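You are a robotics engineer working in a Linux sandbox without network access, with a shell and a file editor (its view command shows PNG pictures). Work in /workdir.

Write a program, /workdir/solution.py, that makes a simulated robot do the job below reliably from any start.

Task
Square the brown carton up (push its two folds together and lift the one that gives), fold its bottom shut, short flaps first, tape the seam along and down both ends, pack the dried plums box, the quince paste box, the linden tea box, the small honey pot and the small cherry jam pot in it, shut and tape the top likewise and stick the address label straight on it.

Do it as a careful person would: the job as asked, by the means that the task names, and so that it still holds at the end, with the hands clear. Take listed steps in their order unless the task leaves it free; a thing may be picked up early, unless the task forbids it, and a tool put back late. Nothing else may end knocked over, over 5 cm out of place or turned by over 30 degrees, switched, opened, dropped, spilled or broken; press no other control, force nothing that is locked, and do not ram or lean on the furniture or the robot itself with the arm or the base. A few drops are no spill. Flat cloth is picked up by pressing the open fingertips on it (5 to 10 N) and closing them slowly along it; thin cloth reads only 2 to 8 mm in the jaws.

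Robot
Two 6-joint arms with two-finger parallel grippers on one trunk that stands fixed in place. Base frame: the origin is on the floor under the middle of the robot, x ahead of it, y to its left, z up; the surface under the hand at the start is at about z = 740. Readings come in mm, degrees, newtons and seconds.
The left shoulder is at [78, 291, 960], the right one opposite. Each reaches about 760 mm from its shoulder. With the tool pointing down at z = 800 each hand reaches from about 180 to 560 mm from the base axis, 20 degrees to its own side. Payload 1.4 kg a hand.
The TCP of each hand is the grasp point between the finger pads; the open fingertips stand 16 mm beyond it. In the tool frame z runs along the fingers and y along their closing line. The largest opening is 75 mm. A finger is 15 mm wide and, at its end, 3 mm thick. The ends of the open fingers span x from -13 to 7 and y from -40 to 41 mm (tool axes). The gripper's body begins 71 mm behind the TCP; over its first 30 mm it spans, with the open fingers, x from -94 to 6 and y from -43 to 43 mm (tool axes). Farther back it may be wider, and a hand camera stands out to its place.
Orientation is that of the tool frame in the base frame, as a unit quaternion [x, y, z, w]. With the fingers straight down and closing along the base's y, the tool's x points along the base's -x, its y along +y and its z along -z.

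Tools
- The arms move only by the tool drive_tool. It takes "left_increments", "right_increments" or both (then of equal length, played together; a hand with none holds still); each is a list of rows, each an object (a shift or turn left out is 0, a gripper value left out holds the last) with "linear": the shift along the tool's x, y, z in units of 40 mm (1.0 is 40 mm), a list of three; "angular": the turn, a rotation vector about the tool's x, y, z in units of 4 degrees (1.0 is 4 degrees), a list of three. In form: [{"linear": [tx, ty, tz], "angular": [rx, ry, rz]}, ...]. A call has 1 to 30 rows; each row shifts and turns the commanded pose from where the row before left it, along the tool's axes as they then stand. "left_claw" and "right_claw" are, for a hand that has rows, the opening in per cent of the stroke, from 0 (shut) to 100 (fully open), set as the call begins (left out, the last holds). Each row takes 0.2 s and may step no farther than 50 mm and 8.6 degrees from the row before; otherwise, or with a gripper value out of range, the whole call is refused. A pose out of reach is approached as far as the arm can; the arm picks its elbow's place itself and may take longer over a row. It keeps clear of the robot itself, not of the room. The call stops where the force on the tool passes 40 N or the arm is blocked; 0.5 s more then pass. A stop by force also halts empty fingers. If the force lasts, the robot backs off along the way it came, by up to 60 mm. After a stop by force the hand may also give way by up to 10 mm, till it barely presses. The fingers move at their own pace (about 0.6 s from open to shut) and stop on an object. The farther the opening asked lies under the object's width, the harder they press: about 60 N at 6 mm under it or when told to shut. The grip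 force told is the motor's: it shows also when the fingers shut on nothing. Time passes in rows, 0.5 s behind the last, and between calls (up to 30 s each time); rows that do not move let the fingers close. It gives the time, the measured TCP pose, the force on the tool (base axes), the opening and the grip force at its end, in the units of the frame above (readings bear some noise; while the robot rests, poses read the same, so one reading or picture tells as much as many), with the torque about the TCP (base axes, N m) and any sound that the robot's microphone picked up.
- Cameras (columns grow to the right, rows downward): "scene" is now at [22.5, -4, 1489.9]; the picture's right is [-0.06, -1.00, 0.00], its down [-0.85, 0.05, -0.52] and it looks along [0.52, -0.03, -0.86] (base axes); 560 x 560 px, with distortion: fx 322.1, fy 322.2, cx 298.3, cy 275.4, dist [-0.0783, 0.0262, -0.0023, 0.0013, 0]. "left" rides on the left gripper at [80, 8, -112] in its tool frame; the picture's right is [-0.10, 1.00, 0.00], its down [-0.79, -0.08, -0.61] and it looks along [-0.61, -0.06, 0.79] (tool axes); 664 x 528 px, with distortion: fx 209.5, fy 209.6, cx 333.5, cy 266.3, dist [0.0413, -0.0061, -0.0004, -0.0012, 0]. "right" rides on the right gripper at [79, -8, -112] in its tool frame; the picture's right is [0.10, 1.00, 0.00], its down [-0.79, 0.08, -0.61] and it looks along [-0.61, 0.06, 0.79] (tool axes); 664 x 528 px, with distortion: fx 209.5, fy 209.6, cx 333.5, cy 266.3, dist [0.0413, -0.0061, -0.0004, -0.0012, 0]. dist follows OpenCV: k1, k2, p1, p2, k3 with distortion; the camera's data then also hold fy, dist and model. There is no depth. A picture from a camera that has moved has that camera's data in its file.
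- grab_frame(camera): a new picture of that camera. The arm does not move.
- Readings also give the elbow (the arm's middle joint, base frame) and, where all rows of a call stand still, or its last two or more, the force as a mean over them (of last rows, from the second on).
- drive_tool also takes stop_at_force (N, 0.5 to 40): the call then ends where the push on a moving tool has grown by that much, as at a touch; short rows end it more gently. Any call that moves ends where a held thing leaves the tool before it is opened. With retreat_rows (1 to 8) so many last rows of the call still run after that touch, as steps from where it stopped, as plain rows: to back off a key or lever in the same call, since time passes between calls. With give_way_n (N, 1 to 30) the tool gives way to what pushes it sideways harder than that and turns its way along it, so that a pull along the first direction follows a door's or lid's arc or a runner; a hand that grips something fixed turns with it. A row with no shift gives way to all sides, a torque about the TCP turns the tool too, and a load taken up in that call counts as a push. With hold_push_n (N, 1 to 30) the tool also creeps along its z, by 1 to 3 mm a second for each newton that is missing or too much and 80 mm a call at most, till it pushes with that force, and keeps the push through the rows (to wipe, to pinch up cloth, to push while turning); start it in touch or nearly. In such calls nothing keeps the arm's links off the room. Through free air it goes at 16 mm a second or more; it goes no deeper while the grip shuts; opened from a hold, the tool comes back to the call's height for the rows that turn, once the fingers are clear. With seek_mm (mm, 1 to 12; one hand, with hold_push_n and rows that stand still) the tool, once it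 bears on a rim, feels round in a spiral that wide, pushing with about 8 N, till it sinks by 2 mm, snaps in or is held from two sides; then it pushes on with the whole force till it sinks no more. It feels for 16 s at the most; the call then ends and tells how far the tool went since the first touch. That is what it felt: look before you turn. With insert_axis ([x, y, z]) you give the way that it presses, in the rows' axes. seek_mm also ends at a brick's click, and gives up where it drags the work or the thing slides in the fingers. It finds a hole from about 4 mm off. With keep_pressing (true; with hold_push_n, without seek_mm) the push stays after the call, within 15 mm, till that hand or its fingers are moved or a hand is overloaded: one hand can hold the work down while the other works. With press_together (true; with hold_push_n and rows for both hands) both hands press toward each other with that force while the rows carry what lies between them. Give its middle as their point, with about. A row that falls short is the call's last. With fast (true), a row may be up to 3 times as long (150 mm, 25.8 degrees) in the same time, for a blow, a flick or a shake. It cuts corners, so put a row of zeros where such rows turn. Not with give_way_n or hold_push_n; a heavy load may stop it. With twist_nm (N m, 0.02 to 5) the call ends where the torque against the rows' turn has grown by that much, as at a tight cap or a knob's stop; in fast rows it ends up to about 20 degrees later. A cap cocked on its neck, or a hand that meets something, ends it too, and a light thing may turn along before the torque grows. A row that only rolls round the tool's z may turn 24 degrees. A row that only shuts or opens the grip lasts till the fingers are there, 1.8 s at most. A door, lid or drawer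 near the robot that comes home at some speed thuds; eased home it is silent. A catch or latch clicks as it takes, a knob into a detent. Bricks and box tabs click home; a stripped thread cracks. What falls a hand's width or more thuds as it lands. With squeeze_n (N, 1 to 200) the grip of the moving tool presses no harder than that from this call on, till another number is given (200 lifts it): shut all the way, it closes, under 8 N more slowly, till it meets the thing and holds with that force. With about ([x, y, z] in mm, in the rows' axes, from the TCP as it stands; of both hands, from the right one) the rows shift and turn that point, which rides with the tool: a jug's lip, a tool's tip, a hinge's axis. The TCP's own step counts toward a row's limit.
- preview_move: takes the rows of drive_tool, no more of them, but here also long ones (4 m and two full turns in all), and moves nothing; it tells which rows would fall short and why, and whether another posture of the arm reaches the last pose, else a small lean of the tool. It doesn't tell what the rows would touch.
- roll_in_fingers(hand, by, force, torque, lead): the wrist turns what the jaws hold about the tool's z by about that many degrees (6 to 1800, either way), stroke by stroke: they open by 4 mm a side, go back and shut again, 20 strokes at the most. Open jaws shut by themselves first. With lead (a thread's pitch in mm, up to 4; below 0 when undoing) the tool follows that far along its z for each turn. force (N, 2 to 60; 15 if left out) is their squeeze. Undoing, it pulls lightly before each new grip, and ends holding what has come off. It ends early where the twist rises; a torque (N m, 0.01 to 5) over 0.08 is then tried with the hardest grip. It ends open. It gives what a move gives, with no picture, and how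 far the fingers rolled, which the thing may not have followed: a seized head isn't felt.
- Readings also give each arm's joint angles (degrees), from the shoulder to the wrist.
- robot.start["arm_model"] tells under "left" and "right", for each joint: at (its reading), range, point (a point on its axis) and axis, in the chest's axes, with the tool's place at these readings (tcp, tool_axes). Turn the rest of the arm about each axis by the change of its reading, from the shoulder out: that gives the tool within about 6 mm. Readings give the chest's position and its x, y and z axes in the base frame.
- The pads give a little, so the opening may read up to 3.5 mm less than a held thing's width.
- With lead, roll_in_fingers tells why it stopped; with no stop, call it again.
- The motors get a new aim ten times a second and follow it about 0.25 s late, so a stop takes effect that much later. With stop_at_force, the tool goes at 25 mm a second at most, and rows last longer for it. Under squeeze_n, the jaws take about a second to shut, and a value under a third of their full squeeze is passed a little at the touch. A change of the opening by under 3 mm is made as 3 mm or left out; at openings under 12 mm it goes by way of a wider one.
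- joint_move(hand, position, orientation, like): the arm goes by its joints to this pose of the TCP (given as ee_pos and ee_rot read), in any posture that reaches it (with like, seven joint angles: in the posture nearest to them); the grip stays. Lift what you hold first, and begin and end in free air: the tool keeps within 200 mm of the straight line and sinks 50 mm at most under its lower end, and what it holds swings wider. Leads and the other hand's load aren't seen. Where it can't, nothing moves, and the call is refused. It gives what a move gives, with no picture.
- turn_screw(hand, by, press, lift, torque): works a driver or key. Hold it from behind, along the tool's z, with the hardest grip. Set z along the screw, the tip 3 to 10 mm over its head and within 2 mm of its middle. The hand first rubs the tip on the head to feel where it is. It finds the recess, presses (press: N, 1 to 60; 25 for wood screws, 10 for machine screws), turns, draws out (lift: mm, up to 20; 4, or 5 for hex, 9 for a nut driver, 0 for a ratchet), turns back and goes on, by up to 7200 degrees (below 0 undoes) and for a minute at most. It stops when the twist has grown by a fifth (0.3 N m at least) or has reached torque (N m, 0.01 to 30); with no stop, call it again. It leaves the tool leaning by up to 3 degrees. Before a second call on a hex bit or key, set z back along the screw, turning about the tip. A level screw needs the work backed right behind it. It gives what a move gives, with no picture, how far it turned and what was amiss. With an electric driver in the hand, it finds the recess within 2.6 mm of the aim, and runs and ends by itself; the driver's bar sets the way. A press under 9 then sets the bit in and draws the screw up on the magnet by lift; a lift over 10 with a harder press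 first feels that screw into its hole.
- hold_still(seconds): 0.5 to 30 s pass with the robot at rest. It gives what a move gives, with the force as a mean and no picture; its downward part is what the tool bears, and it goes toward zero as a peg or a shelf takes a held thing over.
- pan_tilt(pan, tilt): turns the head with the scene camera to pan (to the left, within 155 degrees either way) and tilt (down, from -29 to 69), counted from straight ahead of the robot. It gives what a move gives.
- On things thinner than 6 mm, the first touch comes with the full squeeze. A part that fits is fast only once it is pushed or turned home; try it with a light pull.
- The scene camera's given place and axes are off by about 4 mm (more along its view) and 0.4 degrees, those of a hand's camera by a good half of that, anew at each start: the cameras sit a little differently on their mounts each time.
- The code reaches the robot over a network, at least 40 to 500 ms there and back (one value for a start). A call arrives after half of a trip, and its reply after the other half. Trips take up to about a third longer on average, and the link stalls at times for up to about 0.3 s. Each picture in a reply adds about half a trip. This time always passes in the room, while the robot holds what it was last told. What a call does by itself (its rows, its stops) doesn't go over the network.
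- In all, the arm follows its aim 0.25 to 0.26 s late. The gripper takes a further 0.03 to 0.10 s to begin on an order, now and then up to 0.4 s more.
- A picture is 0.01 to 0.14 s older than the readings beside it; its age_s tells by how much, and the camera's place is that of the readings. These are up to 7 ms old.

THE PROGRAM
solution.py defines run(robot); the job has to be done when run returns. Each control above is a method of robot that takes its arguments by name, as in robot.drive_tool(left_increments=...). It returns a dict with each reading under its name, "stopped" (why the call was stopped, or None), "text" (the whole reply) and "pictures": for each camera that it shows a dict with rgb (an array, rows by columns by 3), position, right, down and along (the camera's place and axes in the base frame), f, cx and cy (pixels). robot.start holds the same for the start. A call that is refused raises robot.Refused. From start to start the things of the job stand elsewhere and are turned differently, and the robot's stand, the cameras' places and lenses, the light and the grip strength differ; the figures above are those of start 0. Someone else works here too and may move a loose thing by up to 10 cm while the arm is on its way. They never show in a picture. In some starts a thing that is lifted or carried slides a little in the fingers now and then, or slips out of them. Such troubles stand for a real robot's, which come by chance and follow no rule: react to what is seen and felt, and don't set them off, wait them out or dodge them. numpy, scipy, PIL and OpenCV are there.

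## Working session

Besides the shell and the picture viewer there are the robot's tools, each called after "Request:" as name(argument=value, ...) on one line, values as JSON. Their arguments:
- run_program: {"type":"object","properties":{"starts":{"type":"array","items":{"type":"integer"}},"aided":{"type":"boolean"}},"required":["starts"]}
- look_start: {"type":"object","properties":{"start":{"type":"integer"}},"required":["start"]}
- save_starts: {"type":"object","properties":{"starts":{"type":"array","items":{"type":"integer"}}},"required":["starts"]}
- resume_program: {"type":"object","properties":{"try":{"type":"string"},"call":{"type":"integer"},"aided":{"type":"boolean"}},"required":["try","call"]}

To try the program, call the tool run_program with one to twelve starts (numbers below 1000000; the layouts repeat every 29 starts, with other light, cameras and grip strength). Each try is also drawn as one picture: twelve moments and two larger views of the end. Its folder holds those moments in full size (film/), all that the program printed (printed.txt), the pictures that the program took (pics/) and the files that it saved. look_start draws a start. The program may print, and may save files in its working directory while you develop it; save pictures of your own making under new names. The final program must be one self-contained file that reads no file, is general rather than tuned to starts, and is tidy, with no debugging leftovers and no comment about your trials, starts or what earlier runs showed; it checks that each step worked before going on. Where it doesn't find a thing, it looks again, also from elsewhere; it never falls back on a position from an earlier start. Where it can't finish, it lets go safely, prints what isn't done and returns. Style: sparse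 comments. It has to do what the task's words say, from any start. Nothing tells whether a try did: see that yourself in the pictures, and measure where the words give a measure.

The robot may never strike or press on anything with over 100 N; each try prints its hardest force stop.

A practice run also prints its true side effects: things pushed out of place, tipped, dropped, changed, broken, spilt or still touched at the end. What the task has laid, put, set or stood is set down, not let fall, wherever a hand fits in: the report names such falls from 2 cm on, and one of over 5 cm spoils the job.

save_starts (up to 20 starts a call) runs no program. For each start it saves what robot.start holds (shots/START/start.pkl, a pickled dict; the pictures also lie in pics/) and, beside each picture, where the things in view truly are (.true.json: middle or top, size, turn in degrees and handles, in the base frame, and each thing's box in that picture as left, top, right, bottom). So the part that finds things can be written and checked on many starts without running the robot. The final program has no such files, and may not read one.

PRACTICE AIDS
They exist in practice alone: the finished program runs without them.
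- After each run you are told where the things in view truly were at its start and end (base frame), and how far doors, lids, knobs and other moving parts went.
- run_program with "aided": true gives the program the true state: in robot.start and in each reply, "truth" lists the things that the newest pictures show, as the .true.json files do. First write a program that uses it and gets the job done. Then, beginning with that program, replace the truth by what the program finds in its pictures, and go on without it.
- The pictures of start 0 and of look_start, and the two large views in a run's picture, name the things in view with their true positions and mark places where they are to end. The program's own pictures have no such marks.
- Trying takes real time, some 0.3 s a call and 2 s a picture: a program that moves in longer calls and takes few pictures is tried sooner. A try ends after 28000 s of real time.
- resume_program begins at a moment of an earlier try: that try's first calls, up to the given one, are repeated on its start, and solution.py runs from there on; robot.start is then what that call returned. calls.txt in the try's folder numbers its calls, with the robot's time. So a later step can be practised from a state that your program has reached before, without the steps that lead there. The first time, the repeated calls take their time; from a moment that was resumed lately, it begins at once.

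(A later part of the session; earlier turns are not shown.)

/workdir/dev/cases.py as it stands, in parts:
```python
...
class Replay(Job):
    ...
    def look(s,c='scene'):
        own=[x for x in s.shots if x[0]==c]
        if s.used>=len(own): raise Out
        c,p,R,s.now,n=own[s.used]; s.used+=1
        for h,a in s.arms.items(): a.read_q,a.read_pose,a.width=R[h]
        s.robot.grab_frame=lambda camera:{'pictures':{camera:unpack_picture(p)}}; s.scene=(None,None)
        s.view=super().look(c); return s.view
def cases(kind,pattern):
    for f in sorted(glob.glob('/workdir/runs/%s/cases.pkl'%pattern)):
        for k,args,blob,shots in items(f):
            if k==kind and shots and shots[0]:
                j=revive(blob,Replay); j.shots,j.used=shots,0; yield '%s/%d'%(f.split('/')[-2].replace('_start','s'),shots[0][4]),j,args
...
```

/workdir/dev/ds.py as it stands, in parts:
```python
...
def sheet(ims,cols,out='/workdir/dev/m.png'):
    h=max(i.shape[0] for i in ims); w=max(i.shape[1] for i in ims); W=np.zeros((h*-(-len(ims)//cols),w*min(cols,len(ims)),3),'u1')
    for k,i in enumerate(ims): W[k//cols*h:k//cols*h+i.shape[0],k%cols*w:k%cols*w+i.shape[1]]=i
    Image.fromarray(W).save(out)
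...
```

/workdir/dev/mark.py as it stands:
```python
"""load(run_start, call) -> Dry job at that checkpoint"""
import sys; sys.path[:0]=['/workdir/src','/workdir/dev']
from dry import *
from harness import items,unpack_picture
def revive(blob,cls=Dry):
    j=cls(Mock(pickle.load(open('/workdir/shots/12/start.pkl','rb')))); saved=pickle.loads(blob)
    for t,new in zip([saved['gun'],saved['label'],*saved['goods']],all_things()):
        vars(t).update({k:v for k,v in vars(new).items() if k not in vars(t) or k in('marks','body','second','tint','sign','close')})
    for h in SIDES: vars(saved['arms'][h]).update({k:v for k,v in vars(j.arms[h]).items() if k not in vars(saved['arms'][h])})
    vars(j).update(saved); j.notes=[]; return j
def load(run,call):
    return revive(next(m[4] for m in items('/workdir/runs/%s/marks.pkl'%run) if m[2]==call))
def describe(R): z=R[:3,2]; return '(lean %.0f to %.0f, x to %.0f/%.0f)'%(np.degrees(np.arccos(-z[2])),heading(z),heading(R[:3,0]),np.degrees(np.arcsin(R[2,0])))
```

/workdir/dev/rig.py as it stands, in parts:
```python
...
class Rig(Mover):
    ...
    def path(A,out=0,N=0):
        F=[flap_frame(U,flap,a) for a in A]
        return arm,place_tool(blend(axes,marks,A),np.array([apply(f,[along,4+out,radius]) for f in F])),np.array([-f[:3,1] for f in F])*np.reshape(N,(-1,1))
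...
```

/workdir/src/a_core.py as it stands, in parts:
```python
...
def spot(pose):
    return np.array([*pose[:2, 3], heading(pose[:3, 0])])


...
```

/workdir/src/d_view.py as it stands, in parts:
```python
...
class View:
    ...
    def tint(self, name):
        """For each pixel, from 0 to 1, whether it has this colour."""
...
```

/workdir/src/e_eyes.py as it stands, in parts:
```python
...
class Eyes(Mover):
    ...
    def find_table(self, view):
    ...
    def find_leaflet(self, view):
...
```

View /workdir/dev/m.png

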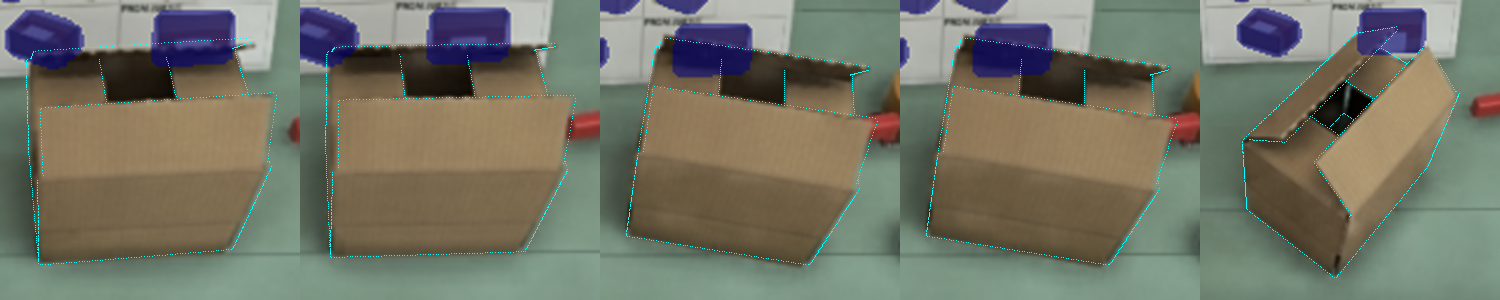

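Request:
run_program(starts=[4,9,11,12,13,19,20,21,22,35,37,43], aided=true)

```text
start 4: the program ran to its end; ended at 498 s after 272 calls; force stops 0; side effects: none; picture: runs/098_start4/film.png
truly, at the start (base frame, mm): brown carton middle [359.0, 86.0, 742.0], turned -60.0 degrees; dried plums box middle [343.0, 301.0, 758.0], turned -89.0 degrees; brown carton inside top [320.0, 64.0, 818.0], turned -60.0 degrees; quince paste box middle [321.0, 521.0, 754.0], turned 31.0 degrees; linden tea box middle [479.0, 465.0, 760.0], turned -162.0 degrees; small honey pot middle [449.0, -499.0, 761.0], turned -13.0 degrees; small cherry jam pot middle [556.0, -445.0, 761.0], turned 42.0 degrees; address label middle [428.0, 308.0, 815.0], turned -87.0 degrees; brown carton back bottom flap middle [356.0, -88.0, 751.0], turned to 0.0 degrees (shut 90.0, open 0.0); brown carton front bottom flap middle [282.0, 42.0, 742.0], turned to 0.0 degrees (shut 90.0, open 0.0); brown carton left bottom flap middle [268.0, 74.0, 748.0], turned to 0.0 degrees (shut 90.0, open 0.0); brown carton left wall middle [341.0, 117.0, 748.0], turned to 2.0 degrees (shut 90.0, open 0.0); brown carton left top flap middle [415.0, 159.0, 748.0], turned to 0.0 degrees (shut 90.0, open 0.0); label feeder middle [454.0, 309.0, 777.0], turned -87.0 degrees; brown carton back wall middle [433.0, -44.0, 751.0], turned to 178.0 degrees (shut 90.0, open 0.0); brown carton front top flap middle [436.0, 130.0, 742.0], turned to 0.0 degrees (shut 90.0, open 0.0)
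truly, at the end (base frame, mm): dried plums box middle [287.0, 344.0, 758.0], turned 122.0 degrees; brown carton inside top [338.0, 1.0, 818.0], turned -79.0 degrees; quince paste box middle [321.0, 521.0, 754.0], turned 31.0 degrees; linden tea box middle [479.0, 465.0, 760.0], turned -162.0 degrees; small honey pot middle [449.0, -499.0, 761.0], turned -13.0 degrees; small cherry jam pot middle [474.0, -404.0, 761.0], turned 102.0 degrees; address label middle [428.0, 308.0, 815.0], turned -87.0 degrees; red tape gun middle [278.0, -409.0, 769.0], turned 50.0 degrees
truly, parts that move: brown carton back bottom flap turns from 90 (shut) to 0 (open) degrees: 0 at the start, 0 to 0 on the way, 0 at the end; brown carton front bottom flap turns from 90 (shut) to 0 (open) degrees: 0 at the start, 0 to 0 on the way, 0 at the end; brown carton left bottom flap turns from 90 (shut) to 0 (open) degrees: 0 at the start, 0 to 0 on the way, 0 at the end; brown carton left wall turns from 90 (shut) to 0 (open) degrees: 2 at the start, 2 to 2 on the way, 2 at the end; brown carton left top flap turns from 90 (shut) to 0 (open) degrees: 0 at the start, 0 to 0 on the way, 0 at the end; brown carton back wall turns from 90 (shut) to 0 (open) degrees: 178 at the start, 178 to 178 on the way, 178 at the end; brown carton front top flap turns from 90 (shut) to 0 (open) degrees: 0 at the start, 0 to 0 on the way, 0 at the end; brown carton back top flap turns from 90 (shut) to 0 (open) degrees: 0 at the start, 0 to 0 on the way, 0 at the end
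GAVE UP at square the carton up; troubles 7; sim 487 s, real 1154 s

start 9: the program ran to its end; ended at 3456 s after 4724 calls; force stops 0; side effects: none; picture: runs/098_start9/film.png
truly, at the start (base frame, mm): brown carton middle [434.0, 42.0, 742.0], turned -89.0 degrees; dried plums box middle [336.0, 253.0, 758.0], turned -143.0 degrees; brown carton inside top [389.0, 41.0, 818.0], turned -89.0 degrees; quince paste box middle [405.0, 446.0, 754.0], turned 116.0 degrees; linden tea box middle [638.0, 394.0, 760.0], turned -62.0 degrees; small honey pot middle [524.0, -448.0, 761.0], turned -157.0 degrees; small cherry jam pot middle [409.0, -434.0, 761.0], turned 140.0 degrees; address label middle [537.0, 247.0, 815.0], turned -76.0 degrees; red tape gun middle [482.0, -301.0, 769.0], turned 4.0 degrees; brown carton right bottom flap middle [353.0, -145.0, 744.0], turned to -0.0 degrees (shut 90.0, open 0.0); brown carton back bottom flap middle [348.0, -110.0, 751.0], turned to 0.0 degrees (shut 90.0, open 0.0); brown carton right wall middle [438.0, -143.0, 744.0], turned to 2.0 degrees (shut 90.0, open 0.0); brown carton back wall middle [437.0, -108.0, 751.0], turned to 178.0 degrees (shut 90.0, open 0.0)
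truly, at the end (base frame, mm): quince paste box middle [479.0, -138.0, 803.0], turned 138.0 degrees; address label middle [537.0, 247.0, 815.0], turned -76.0 degrees; red tape gun middle [602.0, -468.0, 769.0], turned -80.0 degrees; brown carton right wall middle [573.0, -197.0, 792.0], turned to 89.7 degrees (shut 90.0, open 0.0); brown carton back wall middle [439.0, -179.0, 792.0], turned to 90.3 degrees (shut 90.0, open 0.0); brown carton back top flap middle [465.0, -151.0, 843.0], turned to 90.2 degrees (shut 90.0, open 0.0); brown carton front top flap middle [516.0, -93.0, 843.0], turned to 90.3 degrees (shut 90.0, open 0.0); brown carton left top flap middle [436.0, -72.0, 839.0], turned to 90.0 degrees (shut 90.0, open 0.0); leaflet middle [773.0, -99.0, 873.0], turned -88.0 degrees; brown carton left wall middle [407.0, -47.0, 792.0], turned to 89.7 degrees (shut 90.0, open 0.0)
truly, parts that move: brown carton right bottom flap turns from 90 (shut) to 0 (open) degrees: -0 at the start, -0 to 136.9 on the way, 89.8 at the end; brown carton back bottom flap turns from 90 (shut) to 0 (open) degrees: 0 at the start, -16.9 to 90.3 on the way, 90.2 at the end; brown carton right wall turns from 90 (shut) to 0 (open) degrees: 2 at the start, 2 to 135 on the way, 89.7 at the end; brown carton back wall turns from 90 (shut) to 0 (open) degrees: 178 at the start, 45 to 178 on the way, 90.3 at the end; brown carton left wall turns from 90 (shut) to 0 (open) degrees: 2 at the start, 2 to 135 on the way, 89.7 at the end; brown carton front top flap turns from 90 (shut) to 0 (open) degrees: 0 at the start, -0.8 to 90.3 on the way, 90.3 at the end; brown carton back top flap turns from 90 (shut) to 0 (open) degrees: 0 at the start, 0 to 90.3 on the way, 90.2 at the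 end; brown carton left top flap turns from 90 (shut) to 0 (open) degrees: 0 at the start, 0 to 129.5 on the way, 90 at the end
GAVE UP at tape the top; troubles 4; sim 3456 s, real 7447 s

start 11: the program ran to its end; ended at 2113 s after 1137 calls; force stops 0; side effects: none; picture: runs/098_start11/film.png
truly, at the start (base frame, mm): dried plums box middle [468.0, 407.0, 758.0], turned 172.0 degrees; brown carton inside top [409.0, -43.0, 818.0], turned 5.0 degrees; quince paste box middle [368.0, 446.0, 754.0], turned -112.0 degrees; linden tea box middle [331.0, 278.0, 760.0], turned -173.0 degrees; small honey pot middle [305.0, -484.0, 761.0], turned -55.0 degrees; small cherry jam pot middle [598.0, -526.0, 761.0], turned -42.0 degrees; address label middle [526.0, 226.0, 815.0], turned -83.0 degrees; red tape gun middle [467.0, -266.0, 769.0], turned 13.0 degrees; label feeder middle [552.0, 230.0, 777.0], turned -83.0 degrees
truly, at the end (base frame, mm): address label middle [453.0, -8.0, 845.0], turned -145.0 degrees
truly, parts that move: brown carton left top flap turns from 90 (shut) to 0 (open) degrees: 0 at the start, -0.3 to 136.2 on the way, 89.9 at the end; brown carton front top flap turns from 90 (shut) to 0 (open) degrees: 0 at the start, -0.1 to 90.3 on the way, 90.2 at the end; brown carton back top flap turns from 90 (shut) to 0 (open) degrees: 0 at the start, 0 to 90.3 on the way, 90.1 at the end; brown carton left wall turns from 90 (shut) to 0 (open) degrees: 2 at the start, 2 to 135 on the way, 89.8 at the end; brown carton right top flap turns from 90 (shut) to 0 (open) degrees: -0 at the start, -0 to 108.2 on the way, 89.9 at the end; brown carton back wall turns from 90 (shut) to 0 (open) degrees: 178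 at the start, 45 to 178 on the way, 90.2 at the end; brown carton left bottom flap turns from 90 (shut) to 0 (open) degrees: 0 at the start, 0 to 144.5 on the way, 89.7 at the end; brown carton front bottom flap turns from 90 (shut) to 0 (open) degrees: 0 at the start, -0.5 to 90.3 on the way, 90 at the end
ALL DONE; troubles 0; sim 2113 s, real 5074 s

start 12: the program ran to its end; ended at 2441 s after 1218 calls; force stops 0; side effects: none; picture: runs/098_start12/film.png
truly, at the start (base frame, mm): brown carton middle [440.0, 25.0, 742.0], turned -90.0 degrees; dried plums box middle [327.0, 244.0, 758.0], turned 77.0 degrees; brown carton inside top [395.0, 25.0, 818.0], turned -90.0 degrees; quince paste box middle [357.0, 420.0, 754.0], turned -6.0 degrees; linden tea box middle [530.0, 435.0, 760.0], turned -176.0 degrees; small honey pot middle [483.0, -488.0, 761.0], turned 83.0 degrees; small cherry jam pot middle [563.0, -473.0, 761.0], turned 130.0 degrees; address label middle [550.0, 240.0, 815.0], turned -90.0 degrees; red tape gun middle [456.0, -341.0, 769.0], turned 2.0 degrees; brown carton left bottom flap middle [355.0, 60.0, 748.0], turned to 0.0 degrees (shut 90.0, open 0.0); brown carton front bottom flap middle [351.0, 25.0, 742.0], turned to 0.0 degrees (shut 90.0, open 0.0); brown carton left wall middle [440.0, 60.0, 748.0], turned to 2.0 degrees (shut 90.0, open 0.0); brown carton right bottom flap middle [355.0, -160.0, 744.0], turned to -0.0 degrees (shut 90.0, open 0.0); brown carton left top flap middle [525.0, 60.0, 748.0], turned to 0.0 degrees (shut 90.0, open 0.0); brown carton back bottom flap middle [351.0, -125.0, 751.0], turned to 0.0 degrees (shut 90.0, open 0.0); label feeder middle [576.0, 240.0, 777.0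], turned -90.0 degrees
truly, at the end (base frame, mm): address label middle [485.0, -64.0, 845.0], turned -143.0 degrees
truly, parts that move: brown carton left bottom flap turns from 90 (shut) to 0 (open) degrees: 0 at the start, 0 to 144.5 on the way, 89.7 at the end; brown carton front bottom flap turns from 90 (shut) to 0 (open) degrees: 0 at the start, 0 to 90.3 on the way, 90 at the end; brown carton left wall turns from 90 (shut) to 0 (open) degrees: 2 at the start, 2 to 135 on the way, 89.8 at the end; brown carton right bottom flap turns from 90 (shut) to 0 (open) degrees: -0 at the start, -0 to 144.7 on the way, 89.8 at the end; brown carton left top flap turns from 90 (shut) to 0 (open) degrees: 0 at the start, 0 to 139.2 on the way, 89.9 at the end; brown carton back bottom flap turns from 90 (shut) to 0 (open) degrees: 0 at the start, -17 to 90.3 on the way, 90 at the end; brown carton right wall turns from 90 (shut) to 0 (open) degrees: 2 at the start, 2 to 135 on the way, 89.8 at the end; brown carton back wall turns from 90 (shut) to 0 (open) degrees: 178 at the start, 45 to 178 on the way, 90.2 at the end
ALL DONE; troubles 0; sim 2440 s, real 5568 s

start 13: the program ran to its end; ended at 2364 s after 1086 calls; force stops 0; side effects: none; picture: runs/098_start13/film.png
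truly, at the start (base frame, mm): brown carton middle [315.0, 115.0, 742.0], turned -6.0 degrees; dried plums box middle [590.0, 415.0, 758.0], turned 67.0 degrees; brown carton inside top [310.0, 71.0, 818.0], turned -6.0 degrees; quince paste box middle [294.0, 310.0, 754.0], turned -41.0 degrees; linden tea box middle [307.0, 414.0, 760.0], turned 170.0 degrees; small honey pot middle [464.0, -412.0, 761.0], turned -76.0 degrees; small cherry jam pot middle [349.0, -470.0, 761.0], turned -148.0 degrees; address label middle [427.0, 347.0, 815.0], turned -117.0 degrees; red tape gun middle [354.0, -221.0, 769.0], turned 6.0 degrees; label feeder middle [450.0, 336.0, 777.0], turned -117.0 degrees; brown carton left top flap middle [289.0, 203.0, 748.0], turned to 0.0 degrees (shut 90.0, open 0.0); brown carton front top flap middle [324.0, 203.0, 742.0], turned to 0.0 degrees (shut 90.0, open 0.0)
truly, at the end (base frame, mm): brown carton middle [499.0, -172.0, 792.0], turned -60.0 degrees; dried plums box middle [496.0, -228.0, 765.0], turned -63.0 degrees; address label middle [427.0, 347.0, 815.0], turned -117.0 degrees; red tape gun middle [301.0, -409.0, 769.0], turned -67.0 degrees; brown carton back top flap middle [386.0, -238.0, 874.0], turned to 36.7 degrees (shut 90.0, open 0.0)
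truly, parts that move: brown carton left top flap turns from 90 (shut) to 0 (open) degrees: 0 at the start, 0 to 120.2 on the way, 86.4 at the end; brown carton front top flap turns from 90 (shut) to 0 (open) degrees: 0 at the start, -1.5 to 76.6 on the way, 38.2 at the end; brown carton left wall turns from 90 (shut) to 0 (open) degrees: 2 at the start, 2 to 134.6 on the way, 89.4 at the end; brown carton back top flap turns from 90 (shut) to 0 (open) degrees: 0 at the start, -23.8 to 78 on the way, 36.7 at the end; brown carton back wall turns from 90 (shut) to 0 (open) degrees: 178 at the start, 45.4 to 178 on the way, 90.6 at the end; brown carton left bottom flap turns from 90 (shut) to 0 (open) degrees: 0 at the start, 0 to 139.6 on the way, 89.7 at the end; brown carton front bottom flap turns from 90 (shut) to 0 (open) degrees: 0 at the start, 0 to 90.3 on the way, 90.1 at the end; brown carton back bottom flap turns from 90 (shut) to 0 (open) degrees: 0 at the start, -16.4 to 90.3 on the way, 90 at the end
GAVE UP at tape the top; troubles 7; sim 2343 s, real 5127 s

start 19: the program ran to its end; ended at 1589 s after 937 calls; force stops 0; side effects: none; picture: runs/098_start19/film.png
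truly, at the start (base frame, mm): brown carton middle [454.0, 14.0, 742.0], turned -103.0 degrees; dried plums box middle [419.0, 219.0, 758.0], turned -165.0 degrees; brown carton inside top [411.0, 24.0, 818.0], turned -103.0 degrees; quince paste box middle [356.0, 320.0, 754.0], turned 167.0 degrees; linden tea box middle [579.0, 419.0, 760.0], turned 75.0 degrees; small honey pot middle [421.0, -495.0, 761.0], turned -119.0 degrees; small cherry jam pot middle [539.0, -537.0, 761.0], turned -174.0 degrees; address label middle [573.0, 237.0, 815.0], turned -59.0 degrees; red tape gun middle [495.0, -351.0, 769.0], turned 0.0 degrees; brown carton right wall middle [414.0, -167.0, 744.0], turned to 2.0 degrees (shut 90.0, open 0.0); brown carton right bottom flap middle [331.0, -148.0, 744.0], turned to -0.0 degrees (shut 90.0, open 0.0); brown carton right top flap middle [497.0, -185.0, 744.0], turned to -0.0 degrees (shut 90.0, open 0.0); brown carton back wall middle [422.0, -132.0, 751.0], turned to 178.0 degrees (shut 90.0, open 0.0); label feeder middle [595.0, 251.0, 777.0], turned -59.0 degrees; brown carton back bottom flap middle [335.0, -113.0, 751.0], turned to 0.0 degrees (shut 90.0, open 0.0); brown carton back top flap middle [508.0, -152.0, 751.0], turned to 0.0 degrees (shut 90.0, open 0.0)
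truly, at the end (base frame, mm): brown carton middle [558.0, -105.0, 792.0], turned -49.0 degrees; dried plums box middle [565.0, -165.0, 765.0], turned 129.0 degrees; address label middle [573.0, 237.0, 815.0], turned -59.0 degrees
truly, parts that move: brown carton right wall turns from 90 (shut) to 0 (open) degrees: 2 at the start, 2 to 135 on the way, 89.8 at the end; brown carton right bottom flap turns from 90 (shut) to 0 (open) degrees: -0 at the start, -0 to 139.4 on the way, 89.7 at the end; brown carton right top flap turns from 90 (shut) to 0 (open) degrees: -0 at the start, -0 to 107.9 on the way, 86.5 at the end; brown carton back wall turns from 90 (shut) to 0 (open) degrees: 178 at the start, 45 to 178 on the way, 90.2 at the end; brown carton back bottom flap turns from 90 (shut) to 0 (open) degrees: 0 at the start, -16.9 to 90.3 on the way, 90 at the end; brown carton back top flap turns from 90 (shut) to 0 (open) degrees: 0 at the start, -23 to 87.2 on the way, 44.7 at the end; brown carton left bottom flap turns from 90 (shut) to 0 (open) degrees: 0 at the start, 0 to 144.3 on the way, 89.7 at the end; brown carton front bottom flap turns from 90 (shut) to 0 (open) degrees: 0 at the start, -0.3 to 90.3 on the way, 90.2 at the end
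GAVE UP at tape the top; troubles 7; sim 1586 s, real 3621 s

start 20: the program ran to its end; ended at 2398 s after 1249 calls; force stops 0; side effects: none; picture: runs/098_start20/film.png
truly, at the start (base frame, mm): dried plums box middle [330.0, 182.0, 758.0], turned -84.0 degrees; brown carton inside top [552.0, 24.0, 818.0], turned -169.0 degrees; quince paste box middle [322.0, 408.0, 754.0], turned 123.0 degrees; linden tea box middle [468.0, 495.0, 760.0], turned -5.0 degrees; small honey pot middle [321.0, -427.0, 761.0], turned -59.0 degrees; small cherry jam pot middle [548.0, -443.0, 761.0], turned 47.0 degrees; address label middle [550.0, 290.0, 815.0], turned -90.0 degrees; brown carton back bottom flap middle [396.0, 40.0, 751.0], turned to 0.0 degrees (shut 90.0, open 0.0); brown carton right bottom flap middle [363.0, 29.0, 744.0], turned to -0.0 degrees (shut 90.0, open 0.0); label feeder middle [576.0, 290.0, 777.0], turned -90.0 degrees; red tape gun middle [455.0, -291.0, 769.0], turned 2.0 degrees; brown carton front bottom flap middle [544.0, 68.0, 742.0], turned to 0.0 degrees (shut 90.0, open 0.0); brown carton back wall middle [413.0, -48.0, 751.0], turned to 178.0 degrees (shut 90.0, open 0.0); brown carton right wall middle [378.0, -54.0, 744.0], turned to 2.0 degrees (shut 90.0, open 0.0); brown carton left bottom flap middle [579.0, 70.0, 748.0], turned to 0.0 degrees (shut 90.0, open 0.0); brown carton left wall middle [595.0, -13.0, 748.0], turned to 2.0 degrees (shut 90.0, open 0.0)
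truly, at the end (base frame, mm): address label middle [502.0, -40.0, 845.0], turned -146.0 degrees
truly, parts that move: brown carton back bottom flap turns from 90 (shut) to 0 (open) degrees: 0 at the start, -17.6 to 90.3 on the way, 90 at the end; brown carton right bottom flap turns from 90 (shut) to 0 (open) degrees: -0 at the start, -0 to 139.8 on the way, 89.8 at the end; brown carton front bottom flap turns from 90 (shut) to 0 (open) degrees: 0 at the start, 0 to 90.3 on the way, 90.1 at the end; brown carton back wall turns from 90 (shut) to 0 (open) degrees: 178 at the start, 45 to 178 on the way, 90.2 at the end; brown carton right wall turns from 90 (shut) to 0 (open) degrees: 2 at the start, 2 to 135 on the way, 89.8 at the end; brown carton left bottom flap turns from 90 (shut) to 0 (open) degrees: 0 at the start, 0 to 144.6 on the way, 89.7 at the end; brown carton left wall turns from 90 (shut) to 0 (open) degrees: 2 at the start, 2 to 135 on the way, 89.8 at the end; brown carton right top flap turns from 90 (shut) to 0 (open) degrees: -0 at the start, -0.1 to 108.1 on the way, 89.9 at the end
ALL DONE; troubles 0; sim 2398 s, real 5479 s

start 21: the program ran to its end; ended at 513 s after 329 calls; force stops 1, the hardest at 40 N; side effects: sk quince is still touched; picture: runs/098_start21/film.png
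truly, at the start (base frame, mm): brown carton middle [402.0, 90.0, 742.0], turned -58.0 degrees; dried plums box middle [392.0, 307.0, 758.0], turned 111.0 degrees; brown carton inside top [364.0, 66.0, 818.0], turned -58.0 degrees; quince paste box middle [647.0, 463.0, 754.0], turned -134.0 degrees; linden tea box middle [386.0, 567.0, 760.0], turned 12.0 degrees; small honey pot middle [322.0, -353.0, 761.0], turned -58.0 degrees; small cherry jam pot middle [447.0, -396.0, 761.0], turned -163.0 degrees; address label middle [500.0, 323.0, 815.0], turned -89.0 degrees; red tape gun middle [469.0, -224.0, 769.0], turned -6.0 degrees; brown carton right bottom flap middle [427.0, -112.0, 744.0], turned to -0.0 degrees (shut 90.0, open 0.0); brown carton back bottom flap middle [405.0, -84.0, 751.0], turned to 0.0 degrees (shut 90.0, open 0.0); label feeder middle [526.0, 323.0, 777.0], turned -89.0 degrees
truly, at the end (base frame, mm): dried plums box middle [360.0, 350.0, 758.0], turned -112.0 degrees; brown carton inside top [364.0, 66.0, 818.0], turned -58.0 degrees; quince paste box middle [719.0, 408.0, 754.0], turned -135.0 degrees; linden tea box middle [386.0, 567.0, 760.0], turned 12.0 degrees; small honey pot middle [322.0, -353.0, 761.0], turned -58.0 degrees; small cherry jam pot middle [447.0, -396.0, 761.0], turned -163.0 degrees; address label middle [500.0, 323.0, 815.0], turned -89.0 degrees; label feeder middle [526.0, 323.0, 777.0], turned -89.0 degrees; leaflet middle [765.0, 128.0, 873.0], turned -95.0 degrees; brown carton left top flap middle [455.0, 165.0, 748.0], turned to 0.0 degrees (shut 90.0, open 0.0); brown carton front top flap middle [477.0, 137.0, 742.0], turned to 0.0 degrees (shut 90.0, open 0.0); brown carton back top flap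 middle [556.0, 10.0, 751.0], turned to 0.0 degrees (shut 90.0, open 0.0); brown carton left wall middle [383.0, 120.0, 748.0], turned to 2.0 degrees (shut 90.0, open 0.0)
truly, parts that move: brown carton right bottom flap turns from 90 (shut) to 0 (open) degrees: -0 at the start, -0 to -0 on the way, -0 at the end; brown carton back bottom flap turns from 90 (shut) to 0 (open) degrees: 0 at the start, 0 to 0 on the way, 0 at the end; brown carton left top flap turns from 90 (shut) to 0 (open) degrees: 0 at the start, 0 to 0 on the way, 0 at the end; brown carton front top flap turns from 90 (shut) to 0 (open) degrees: 0 at the start, 0 to 0 on the way, 0 at the end; brown carton left wall turns from 90 (shut) to 0 (open) degrees: 2 at the start, 2 to 2 on the way, 2 at the end; brown carton back top flap turns from 90 (shut) to 0 (open) degrees: 0 at the start, 0 to 0 on the way, 0 at the end; brown carton left bottom flap turns from 90 (shut) to 0 (open) degrees: 0 at the start, 0 to 0 on the way, 0 at the end; brown carton back wall turns from 90 (shut) to 0 (open) degrees: 178 at the start, 178 to 178 on the way, 178 at the end
GAVE UP at move the quince paste box out of the way; troubles 7; sim 512 s, real 1113 s

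start 22: the program ran to its end; ended at 3069 s after 1572 calls; force stops 2, the hardest at 40 N; side effects: none; picture: runs/098_start22/film.png
truly, at the start (base frame, mm): brown carton middle [424.0, 102.0, 742.0], turned -79.0 degrees; dried plums box middle [616.0, 484.0, 758.0], turned 60.0 degrees; brown carton inside top [380.0, 94.0, 818.0], turned -79.0 degrees; quince paste box middle [346.0, 516.0, 754.0], turned -166.0 degrees; linden tea box middle [338.0, 283.0, 760.0], turned 22.0 degrees; small honey pot middle [594.0, -412.0, 761.0], turned -9.0 degrees; small cherry jam pot middle [484.0, -415.0, 761.0], turned -17.0 degrees; address label middle [499.0, 321.0, 815.0], turned -79.0 degrees; brown carton back bottom flap middle [365.0, -62.0, 751.0], turned to 0.0 degrees (shut 90.0, open 0.0); brown carton front bottom flap middle [337.0, 85.0, 742.0], turned to 0.0 degrees (shut 90.0, open 0.0); brown carton left bottom flap middle [334.0, 121.0, 748.0], turned to 0.0 degrees (shut 90.0, open 0.0); brown carton back wall middle [452.0, -45.0, 751.0], turned to 178.0 degrees (shut 90.0, open 0.0); brown carton left wall middle [417.0, 137.0, 748.0], turned to 2.0 degrees (shut 90.0, open 0.0); brown carton back top flap middle [540.0, -28.0, 751.0], turned to 0.0 degrees (shut 90.0, open 0.0); red tape gun middle [430.0, -245.0, 769.0], turned 0.0 degrees; brown carton front top flap middle [511.0, 119.0, 742.0], turned to 0.0 degrees (shut 90.0, open 0.0)
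truly, at the end (base frame, mm): brown carton middle [429.0, 12.0, 792.0], turned -72.0 degrees; address label middle [383.0, -6.0, 845.0], turned -162.0 degrees
truly, parts that move: brown carton back bottom flap turns from 90 (shut) to 0 (open) degrees: 0 at the start, -14.6 to 90.3 on the way, 90 at the end; brown carton front bottom flap turns from 90 (shut) to 0 (open) degrees: 0 at the start, 0 to 90.3 on the way, 90 at the end; brown carton left bottom flap turns from 90 (shut) to 0 (open) degrees: 0 at the start, 0 to 144.7 on the way, 89.7 at the end; brown carton back wall turns from 90 (shut) to 0 (open) degrees: 178 at the start, 45 to 178 on the way, 90.3 at the end; brown carton left wall turns from 90 (shut) to 0 (open) degrees: 2 at the start, 2 to 135 on the way, 89.7 at the end; brown carton back top flap turns from 90 (shut) to 0 (open) degrees: 0 at the start, -0.2 to 90.3 on the way, 90.1 at the end; brown carton front top flap turns from 90 (shut) to 0 (open) degrees: 0 at the start, -1 to 90.3 on the way, 90.2 at the end; brown carton left top flap turns from 90 (shut) to 0 (open) degrees: 0 at the start, 0 to 136.7 on the way, 89.9 at the end
ALL DONE; troubles 4; sim 3068 s, real 7161 s

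start 35: the program ran to its end; ended at 736 s after 407 calls; force stops 0; side effects: sk linden is still touched; picture: runs/098_start35/film.png
truly, at the start (base frame, mm): brown carton middle [463.0, 11.0, 742.0], turned -97.0 degrees; dried plums box middle [415.0, 216.0, 758.0], turned 133.0 degrees; brown carton inside top [419.0, 17.0, 818.0], turned -97.0 degrees; quince paste box middle [590.0, 430.0, 754.0], turned 40.0 degrees; linden tea box middle [691.0, 184.0, 760.0], turned 124.0 degrees; small honey pot middle [400.0, -522.0, 761.0], turned 72.0 degrees; small cherry jam pot middle [490.0, -544.0, 761.0], turned 7.0 degrees; address label middle [524.0, 295.0, 815.0], turned -102.0 degrees; red tape gun middle [520.0, -357.0, 769.0], turned 13.0 degrees; label feeder middle [550.0, 290.0, 777.0], turned -102.0 degrees; brown carton right bottom flap middle [355.0, -162.0, 744.0], turned to -0.0 degrees (shut 90.0, open 0.0); brown carton right wall middle [440.0, -173.0, 744.0], turned to 2.0 degrees (shut 90.0, open 0.0); brown carton right top flap middle [524.0, -183.0, 744.0], turned to -0.0 degrees (shut 90.0, open 0.0); brown carton back bottom flap middle [356.0, -126.0, 751.0], turned to 0.0 degrees (shut 90.0, open 0.0); brown carton back wall middle [444.0, -138.0, 751.0], turned to 178.0 degrees (shut 90.0, open 0.0)
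truly, at the end (base frame, mm): dried plums box middle [396.0, 352.0, 758.0], turned -149.0 degrees; brown carton inside top [419.0, 17.0, 818.0], turned -97.0 degrees; quince paste box middle [471.0, 451.0, 754.0], turned 45.0 degrees; linden tea box middle [668.0, 165.0, 766.0], turned 172.0 degrees; small honey pot middle [499.0, -452.0, 761.0], turned 68.0 degrees; small cherry jam pot middle [490.0, -544.0, 761.0], turned 7.0 degrees; address label middle [524.0, 295.0, 815.0], turned -102.0 degrees; label feeder middle [550.0, 290.0, 777.0], turned -102.0 degrees; brown carton left top flap middle [552.0, 35.0, 748.0], turned to 0.0 degrees (shut 90.0, open 0.0); brown carton front top flap middle [551.0, 0.0, 742.0], turned to 0.0 degrees (shut 90.0, open 0.0); brown carton left wall middle [468.0, 46.0, 748.0], turned to 2.0 degrees (shut 90.0, open 0.0); leaflet middle [887.0, -45.0, 873.0], turned -90.0 degrees; brown carton left bottom flap middle [383.0, 57.0, 748.0], turned to 0.0 degrees (shut 90.0, open 0.0); brown carton back top flap middle [532.0, -149.0, 751.0], turned to 0.0 degrees (shut 90.0, open 0.0); brown carton front bottom flap middle [375.0, 22.0, 742.0], turned to 0.0 degrees (shut 90.0, open 0.0); brown carton back wall middle [444.0, -138.0, 751.0], turned to 178.0 degrees (shut 90.0, open 0.0)
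truly, parts that move: brown carton right bottom flap turns from 90 (shut) to 0 (open) degrees: -0 at the start, -0 to -0 on the way, -0 at the end; brown carton right wall turns from 90 (shut) to 0 (open) degrees: 2 at the start, 2 to 2 on the way, 2 at the end; brown carton right top flap turns from 90 (shut) to 0 (open) degrees: -0 at the start, -0 to -0 on the way, -0 at the end; brown carton back bottom flap turns from 90 (shut) to 0 (open) degrees: 0 at the start, 0 to 0 on the way, 0 at the end; brown carton back wall turns from 90 (shut) to 0 (open) degrees: 178 at the start, 178 to 178 on the way, 178 at the end; brown carton front bottom flap turns from 90 (shut) to 0 (open) degrees: 0 at the start, 0 to 0 on the way, 0 at the end; brown carton left bottom flap turns from 90 (shut) to 0 (open) degrees: 0 at the start, 0 to 0 on the way, 0 at the end; brown carton left wall turns from 90 (shut) to 0 (open) degrees: 2 at the start, 2 to 2 on the way, 2 at the end
GAVE UP at move the linden tea box out of the way; troubles 7; sim 734 s, real 1526 s

start 37: the program ran to its end; ended at 707 s after 423 calls; force stops 0; side effects: none; picture: runs/098_start37/film.png
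truly, at the start (base frame, mm): brown carton middle [546.0, 109.0, 742.0], turned -117.0 degrees; dried plums box middle [476.0, 333.0, 758.0], turned 145.0 degrees; brown carton inside top [506.0, 129.0, 818.0], turned -117.0 degrees; quince paste box middle [468.0, 520.0, 754.0], turned -143.0 degrees; linden tea box middle [659.0, 579.0, 760.0], turned 60.0 degrees; small honey pot middle [516.0, -415.0, 761.0], turned -100.0 degrees; small cherry jam pot middle [607.0, -409.0, 761.0], turned 112.0 degrees; address label middle [614.0, 339.0, 815.0], turned -82.0 degrees; brown carton right bottom flap middle [387.0, -18.0, 744.0], turned to -0.0 degrees (shut 90.0, open 0.0); brown carton back bottom flap middle [399.0, 15.0, 751.0], turned to 0.0 degrees (shut 90.0, open 0.0); brown carton back wall middle [479.0, -25.0, 751.0], turned to 178.0 degrees (shut 90.0, open 0.0); brown carton front bottom flap middle [467.0, 149.0, 742.0], turned to 0.0 degrees (shut 90.0, open 0.0); brown carton back top flap middle [558.0, -65.0, 751.0], turned to 0.0 degrees (shut 90.0, open 0.0); brown carton left bottom flap middle [486.0, 178.0, 748.0], turned to 0.0 degrees (shut 90.0, open 0.0); brown carton left wall middle [562.0, 140.0, 748.0], turned to 2.0 degrees (shut 90.0, open 0.0); brown carton front top flap middle [625.0, 69.0, 742.0], turned to 0.0 degrees (shut 90.0, open 0.0)
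truly, at the end (base frame, mm): brown carton middle [393.0, -94.0, 866.0], turned -86.0 degrees; dried plums box middle [476.0, 333.0, 758.0], turned 145.0 degrees; quince paste box middle [468.0, 520.0, 754.0], turned -143.0 degrees; linden tea box middle [500.0, 420.0, 760.0], turned -41.0 degrees; small honey pot middle [516.0, -415.0, 761.0], turned -100.0 degrees; small cherry jam pot middle [446.0, -474.0, 761.0], turned 82.0 degrees; address label middle [614.0, 339.0, 815.0], turned -82.0 degrees
truly, parts that move: brown carton right bottom flap turns from 90 (shut) to 0 (open) degrees: -0 at the start, -0 to 144.2 on the way, 87.8 at the end; brown carton back bottom flap turns from 90 (shut) to 0 (open) degrees: 0 at the start, -17.7 to 77.9 on the way, 40.7 at the end; brown carton back wall turns from 90 (shut) to 0 (open) degrees: 178 at the start, 45 to 178 on the way, 91.6 at the end; brown carton front bottom flap turns from 90 (shut) to 0 (open) degrees: 0 at the start, -0.3 to 75.6 on the way, 30.8 at the end; brown carton back top flap turns from 90 (shut) to 0 (open) degrees: 0 at the start, -0.2 to 1.5 on the way, 0.3 at the end; brown carton left bottom flap turns from 90 (shut) to 0 (open) degrees: 0 at the start, 0 to 145 on the way, 87.2 at the end; brown carton left wall turns from 90 (shut) to 0 (open) degrees: 2 at the start, 2 to 135 on the way, 88.4 at the end; brown carton front top flap turns from 90 (shut) to 0 (open) degrees: 0 at the start, 0 to 1.6 on the way, 1.2 at the end
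GAVE UP at tape the bottom; troubles 7; sim 701 s, real 1651 s

start 43: the program ran to its end; ended at 62 s after 82 calls; force stops 0; side effects: none; picture: runs/098_start43/film.png
truly, at the start (base frame, mm): brown carton middle [466.0, 81.0, 742.0], turned -87.0 degrees; dried plums box middle [504.0, 276.0, 758.0], turned 36.0 degrees; brown carton inside top [422.0, 78.0, 818.0], turned -87.0 degrees; quince paste box middle [524.0, 457.0, 754.0], turned 22.0 degrees; linden tea box middle [657.0, 101.0, 760.0], turned -60.0 degrees; small honey pot middle [433.0, -446.0, 761.0], turned 65.0 degrees; small cherry jam pot middle [647.0, -485.0, 761.0], turned 167.0 degrees; address label middle [611.0, 290.0, 815.0], turned -86.0 degrees; brown carton back bottom flap middle [384.0, -73.0, 751.0], turned to 0.0 degrees (shut 90.0, open 0.0); brown carton back wall middle [473.0, -69.0, 751.0], turned to 178.0 degrees (shut 90.0, open 0.0); brown carton front bottom flap middle [377.0, 76.0, 742.0], turned to 0.0 degrees (shut 90.0, open 0.0); brown carton left bottom flap middle [380.0, 112.0, 748.0], turned to 0.0 degrees (shut 90.0, open 0.0); brown carton back top flap middle [562.0, -65.0, 751.0], turned to 0.0 degrees (shut 90.0, open 0.0); red tape gun middle [491.0, -248.0, 769.0], turned 2.0 degrees; brown carton left wall middle [464.0, 116.0, 748.0], turned to 2.0 degrees (shut 90.0, open 0.0); brown carton front top flap middle [555.0, 85.0, 742.0], turned to 0.0 degrees (shut 90.0, open 0.0)
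truly, at the end (base frame, mm): dried plums box middle [504.0, 276.0, 758.0], turned 36.0 degrees; brown carton inside top [422.0, 78.0, 818.0], turned -87.0 degrees; quince paste box middle [524.0, 457.0, 754.0], turned 22.0 degrees; linden tea box middle [657.0, 101.0, 760.0], turned -60.0 degrees; small honey pot middle [433.0, -446.0, 761.0], turned 65.0 degrees; small cherry jam pot middle [647.0, -485.0, 761.0], turned 167.0 degrees; address label middle [611.0, 290.0, 815.0], turned -86.0 degrees
truly, parts that move: brown carton back bottom flap turns from 90 (shut) to 0 (open) degrees: 0 at the start, 0 to 0 on the way, 0 at the end; brown carton back wall turns from 90 (shut) to 0 (open) degrees: 178 at the start, 178 to 178 on the way, 178 at the end; brown carton front bottom flap turns from 90 (shut) to 0 (open) degrees: 0 at the start, 0 to 0 on the way, 0 at the end; brown carton left bottom flap turns from 90 (shut) to 0 (open) degrees: 0 at the start, 0 to 0 on the way, 0 at the end; brown carton back top flap turns from 90 (shut) to 0 (open) degrees: 0 at the start, 0 to 0 on the way, 0 at the end; brown carton left wall turns from 90 (shut) to 0 (open) degrees: 2 at the start, 2 to 2 on the way, 2 at the end; brown carton front top flap turns from 90 (shut) to 0 (open) degrees: 0 at the start, 0 to 0 on the way, 0 at the end
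GAVE UP at find the things; troubles 7; sim 62 s, real 228 s
```

```bash
cd /workdir; for r in 43 4 21 35 37; do echo "== $r"; grep -E "TROUBLE|TEXT|END|resume" runs/098_start$r/log.txt | cut -c1-200 | awk '!s[substr($0,13,90)]++' | head -8; done
```

```text
== 43
   13    14 TROUBLE Trouble('the table is not in view') seek:112<survey:320<attempt:247
   82    62 END GAVE UP at find the things
== 4
  233   415 TROUBLE Trouble('there is no room to square the carton up') enough:43<lay_out:89<square_up:96<attempt:247
  272   487 END GAVE UP at square the carton up
== 21
  108   171 TROUBLE Trouble('the dried plums box is not where it was') confirm:225<reach:60<take_up:92<set_aside:64<attempt:247
  166   256 TROUBLE Trouble('the quince paste box is not where it was') confirm:225<reach:60<take_up:92<set_aside:64<attempt:247
   TEXT 204 stopped in row 5 (left hand): the force on the tool passed its limit at 40 N (the readings are from after the stop); the commanded pose is now the mea
  204   319   resume stopped in row 5 (left hand): the force on the too drag:163<coax:181<set_aside:57<attempt:247
  204   319 TROUBLE Trouble('stopped in row 5 (left hand): the force on the tool passed its limit at 40 N (the readings are from after the stop); the commanded pose is now the measured one') resume:72
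   TEXT 225 stopped in row 5 (left hand): the arm was blocked (hand on something outside); the commanded pose is now the measured one
  225   350   resume stopped in row 5 (left hand): the arm was blocked  drag:158<coax:181<set_aside:57<attempt:247
  225   350 TROUBLE Trouble('stopped in row 5 (left hand): the arm was blocked (hand on something outside); the commanded pose is now the measured one') resume:72<drive:63<push:92<drag:158<coax:181<se
== 35
   98   176 TROUBLE Trouble('the honey pot is not where it was') confirm:225<reach:60<take_up:92<set_aside:64<attempt:247
  286   525 TROUBLE Trouble('the linden tea box is not in the hand') check_held:108<take_up:97<set_aside:64<attempt:247
  356   648 TROUBLE Trouble('the linden tea box is not where it was') confirm:225<reach:60<take_up:92<set_aside:64<attempt:247
  407   734 END GAVE UP at move the linden tea box out of the way
== 37
   TEXT 372 stopped in row 14 (left hand): the arm was blocked; the commanded pose is now the measured one
  372   638   resume stopped in row 14 (left hand): the arm was blocked swing:163<fold_long:254<attempt:247
  384   657 TROUBLE Trouble('there is no room to work on the carton') enough:43<ready:232<tape_up:189<attempt:247
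  423   701 END GAVE UP at tape the bottom
```

```bash
cd /workdir; for r in 9 13 19 22; do echo "== $r"; grep -E "TROUBLE|TEXT|END|resume" runs/098_start$r/log.txt | cut -c1-200 | awk '!s[substr($0,13,90)]++' | head -12; done
```

```text
== 9
  212   332 TROUBLE Trouble('the tape gun is not where it was') confirm:225<reach:60<take_up:92<carry_gun:69<move_gun:73<attempt:247
   TEXT 510 left hand out of reach, approached as far as the arm can: row 1 (row 1: the arm can't take that pose from this posture; short by 0.0 mm and 3.0 degree
   TEXT 512 left hand out of reach, approached as far as the arm can: row 4 (row 4: joint 4 at its end (1 is at the shoulder); short by 4.0 mm and 0.0 degrees)
  512   944   resume an arm fell short of its path park:117<locate:248<see_box:274<ready:231<tape_up:189<attempt:247
  512   944 TROUBLE Trouble('an arm fell short of its path') resume:72<drive:63<travel:110<park:117<locate:248<see_box:274<ready:231<tape_up:189<attempt:247
  516   947   resume an arm fell short of its path let_go:233<attempt:251
 2280  1245 TROUBLE Trouble('no free way for the left hand') travel:123<park:117<locate:248<see_box:274<tape_up:182<attempt:247
   TEXT 2284 left hand out of reach, approached as far as the arm can: row 1 (row 1: the arm can't take that pose from this posture; short by 7.0 mm and 1.0 degree
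 4033  2142   resume an arm fell short of its path park:117<let_go:240<attempt:251
   TEXT 4229 heard: snap
 4724  3456 END GAVE UP at tape the top
== 13
   TEXT 610 heard: snap
  719  1529 TROUBLE Trouble('the linden tea box is not where it was') confirm:225<reach:60<take_up:92<pack:94<attempt:247
 1053  2218 TROUBLE Trouble('there is no room to work on the carton') enough:43<ready:232<tape_up:189<attempt:247
 1086  2343 END GAVE UP at tape the top
== 19
   TEXT 518 heard: snap
  898  1560 TROUBLE Trouble('there is no room to take the tape gun') enough:43<choose_grasp:87<tape_up:194<attempt:247
  937  1586 END GAVE UP at tape the top
== 22
  168   293 TROUBLE Trouble('the dried plums box is not where it was') confirm:225<reach:60<take_up:92<set_aside:64<attempt:247
   TEXT 302 stopped in row 26 (left hand): the force on the tool passed its limit at 40 N (the readings are from after the stop); the commanded pose is now the me
  302   522   resume stopped in row 26 (left hand): the force on the to both:101<square_up:115<attempt:247
  302   522 TROUBLE Trouble('stopped in row 26 (left hand): the force on the tool passed its limit at 40 N (the readings are from after the stop); the commanded pose is now the measured one') resume:7
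   TEXT 338 stopped in row 10 (left hand): the force on the tool passed its limit at 40 N (the readings are from after the stop); the commanded pose is now the me
  338   583   resume stopped in row 10 (left hand): the force on the to both:101<square_up:112<attempt:247
  338   583 TROUBLE Trouble('stopped in row 10 (left hand): the force on the tool passed its limit at 40 N (the readings are from after the stop); the commanded pose is now the measured one') resume:7
   TEXT 683 heard: snap
   TEXT 1169 left hand out of reach, approached as far as the arm can: row 5 (row 5: the arm would meet the other arm; short by 5.0 mm and 0.0 degrees)
 1169  2281   resume an arm fell short of its path lay_tape:168<tape_up:198<attempt:247
 1169  2281 TROUBLE Trouble('an arm fell short of its path') resume:72<drive:63<push:92<slide:95<lay_tape:168<tape_up:198<attempt:247
   TEXT 1181 heard: snap
```

```bash
cd /workdir; export OMP_NUM_THREADS=1 OPENBLAS_NUM_THREADS=1; cat > /tmp/t6.py <<'EOF'
import sys; sys.path[:0]=['/workdir/src','/workdir/dev']
from cases import *
for name,j,args in cases('survey','098_start43'):
    v=j.look(); print(v.green,j.find_table(v),j.table and (spot(j.table[0]),j.table[1]))
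    print(j.find_leaflet(v) if j.table else None)
    g=lambda t:np.dstack([(v.tint(t)*255).astype('u1')]*3)
    sheet([np.clip(v.rgb-6,0,255).astype('u1'),g('table'),g('white')],3); break
EOF
timeout 400 python3 /tmp/t6.py
```

```text
[-0.1 -0.2  4.8] True (array([633.4,   3. ,   1.1]), array([335.2, 643.7,   0.5]))
None
```

View /workdir/dev/m.png

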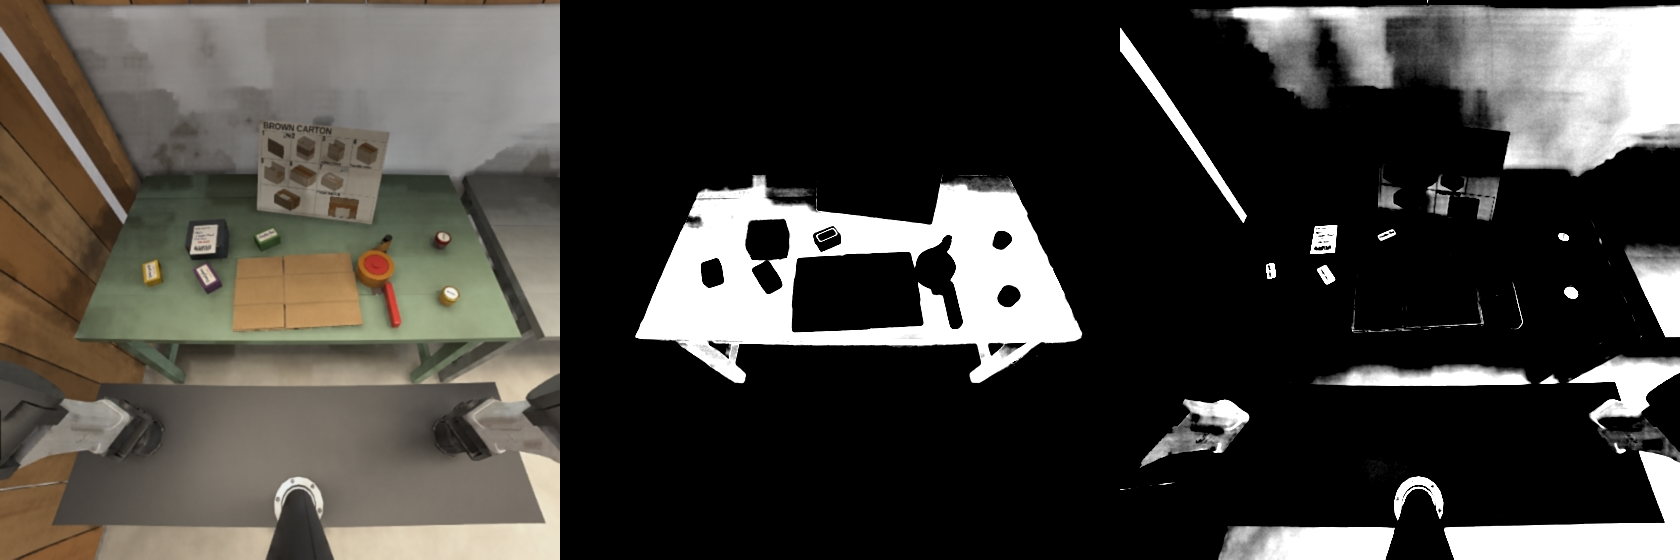

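Request:
save_starts(starts=[100,101,102,103,104,105,106,107,108,109,110,111,112,113,114,115,116,117,118,119])

```text
shots/100: start.pkl, pics/000_scene.true.json, pics/000_right.true.json, pics/000_left.true.json
shots/101: start.pkl, pics/000_scene.true.json, pics/000_right.true.json, pics/000_left.true.json
shots/102: start.pkl, pics/000_scene.true.json, pics/000_right.true.json, pics/000_left.true.json
shots/103: start.pkl, pics/000_scene.true.json, pics/000_right.true.json, pics/000_left.true.json
shots/104: start.pkl, pics/000_scene.true.json, pics/000_right.true.json, pics/000_left.true.json
shots/105: start.pkl, pics/000_scene.true.json, pics/000_right.true.json, pics/000_left.true.json
shots/106: start.pkl, pics/000_scene.true.json, pics/000_right.true.json, pics/000_left.true.json
shots/107: start.pkl, pics/000_scene.true.json, pics/000_right.true.json, pics/000_left.true.json
shots/108: start.pkl, pics/000_scene.true.json, pics/000_right.true.json, pics/000_left.true.json
shots/109: start.pkl, pics/000_scene.true.json, pics/000_right.true.json, pics/000_left.true.json
shots/110: start.pkl, pics/000_scene.true.json, pics/000_right.true.json, pics/000_left.true.json
shots/111: start.pkl, pics/000_scene.true.json, pics/000_right.true.json, pics/000_left.true.json
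shots/112: start.pkl, pics/000_scene.true.json, pics/000_right.true.json, pics/000_left.true.json
shots/113: start.pkl, pics/000_scene.true.json, pics/000_right.true.json, pics/000_left.true.json
shots/114: start.pkl, pics/000_scene.true.json, pics/000_right.true.json, pics/000_left.true.json
shots/115: start.pkl, pics/000_scene.true.json, pics/000_right.true.json, pics/000_left.true.json
shots/116: start.pkl, pics/000_scene.true.json, pics/000_right.true.json, pics/000_left.true.json
shots/117: start.pkl, pics/000_scene.true.json, pics/000_right.true.json, pics/000_left.true.json
shots/118: start.pkl, pics/000_scene.true.json, pics/000_right.true.json, pics/000_left.true.json
shots/119: start.pkl, pics/000_scene.true.json, pics/000_right.true.json, pics/000_left.true.json
```

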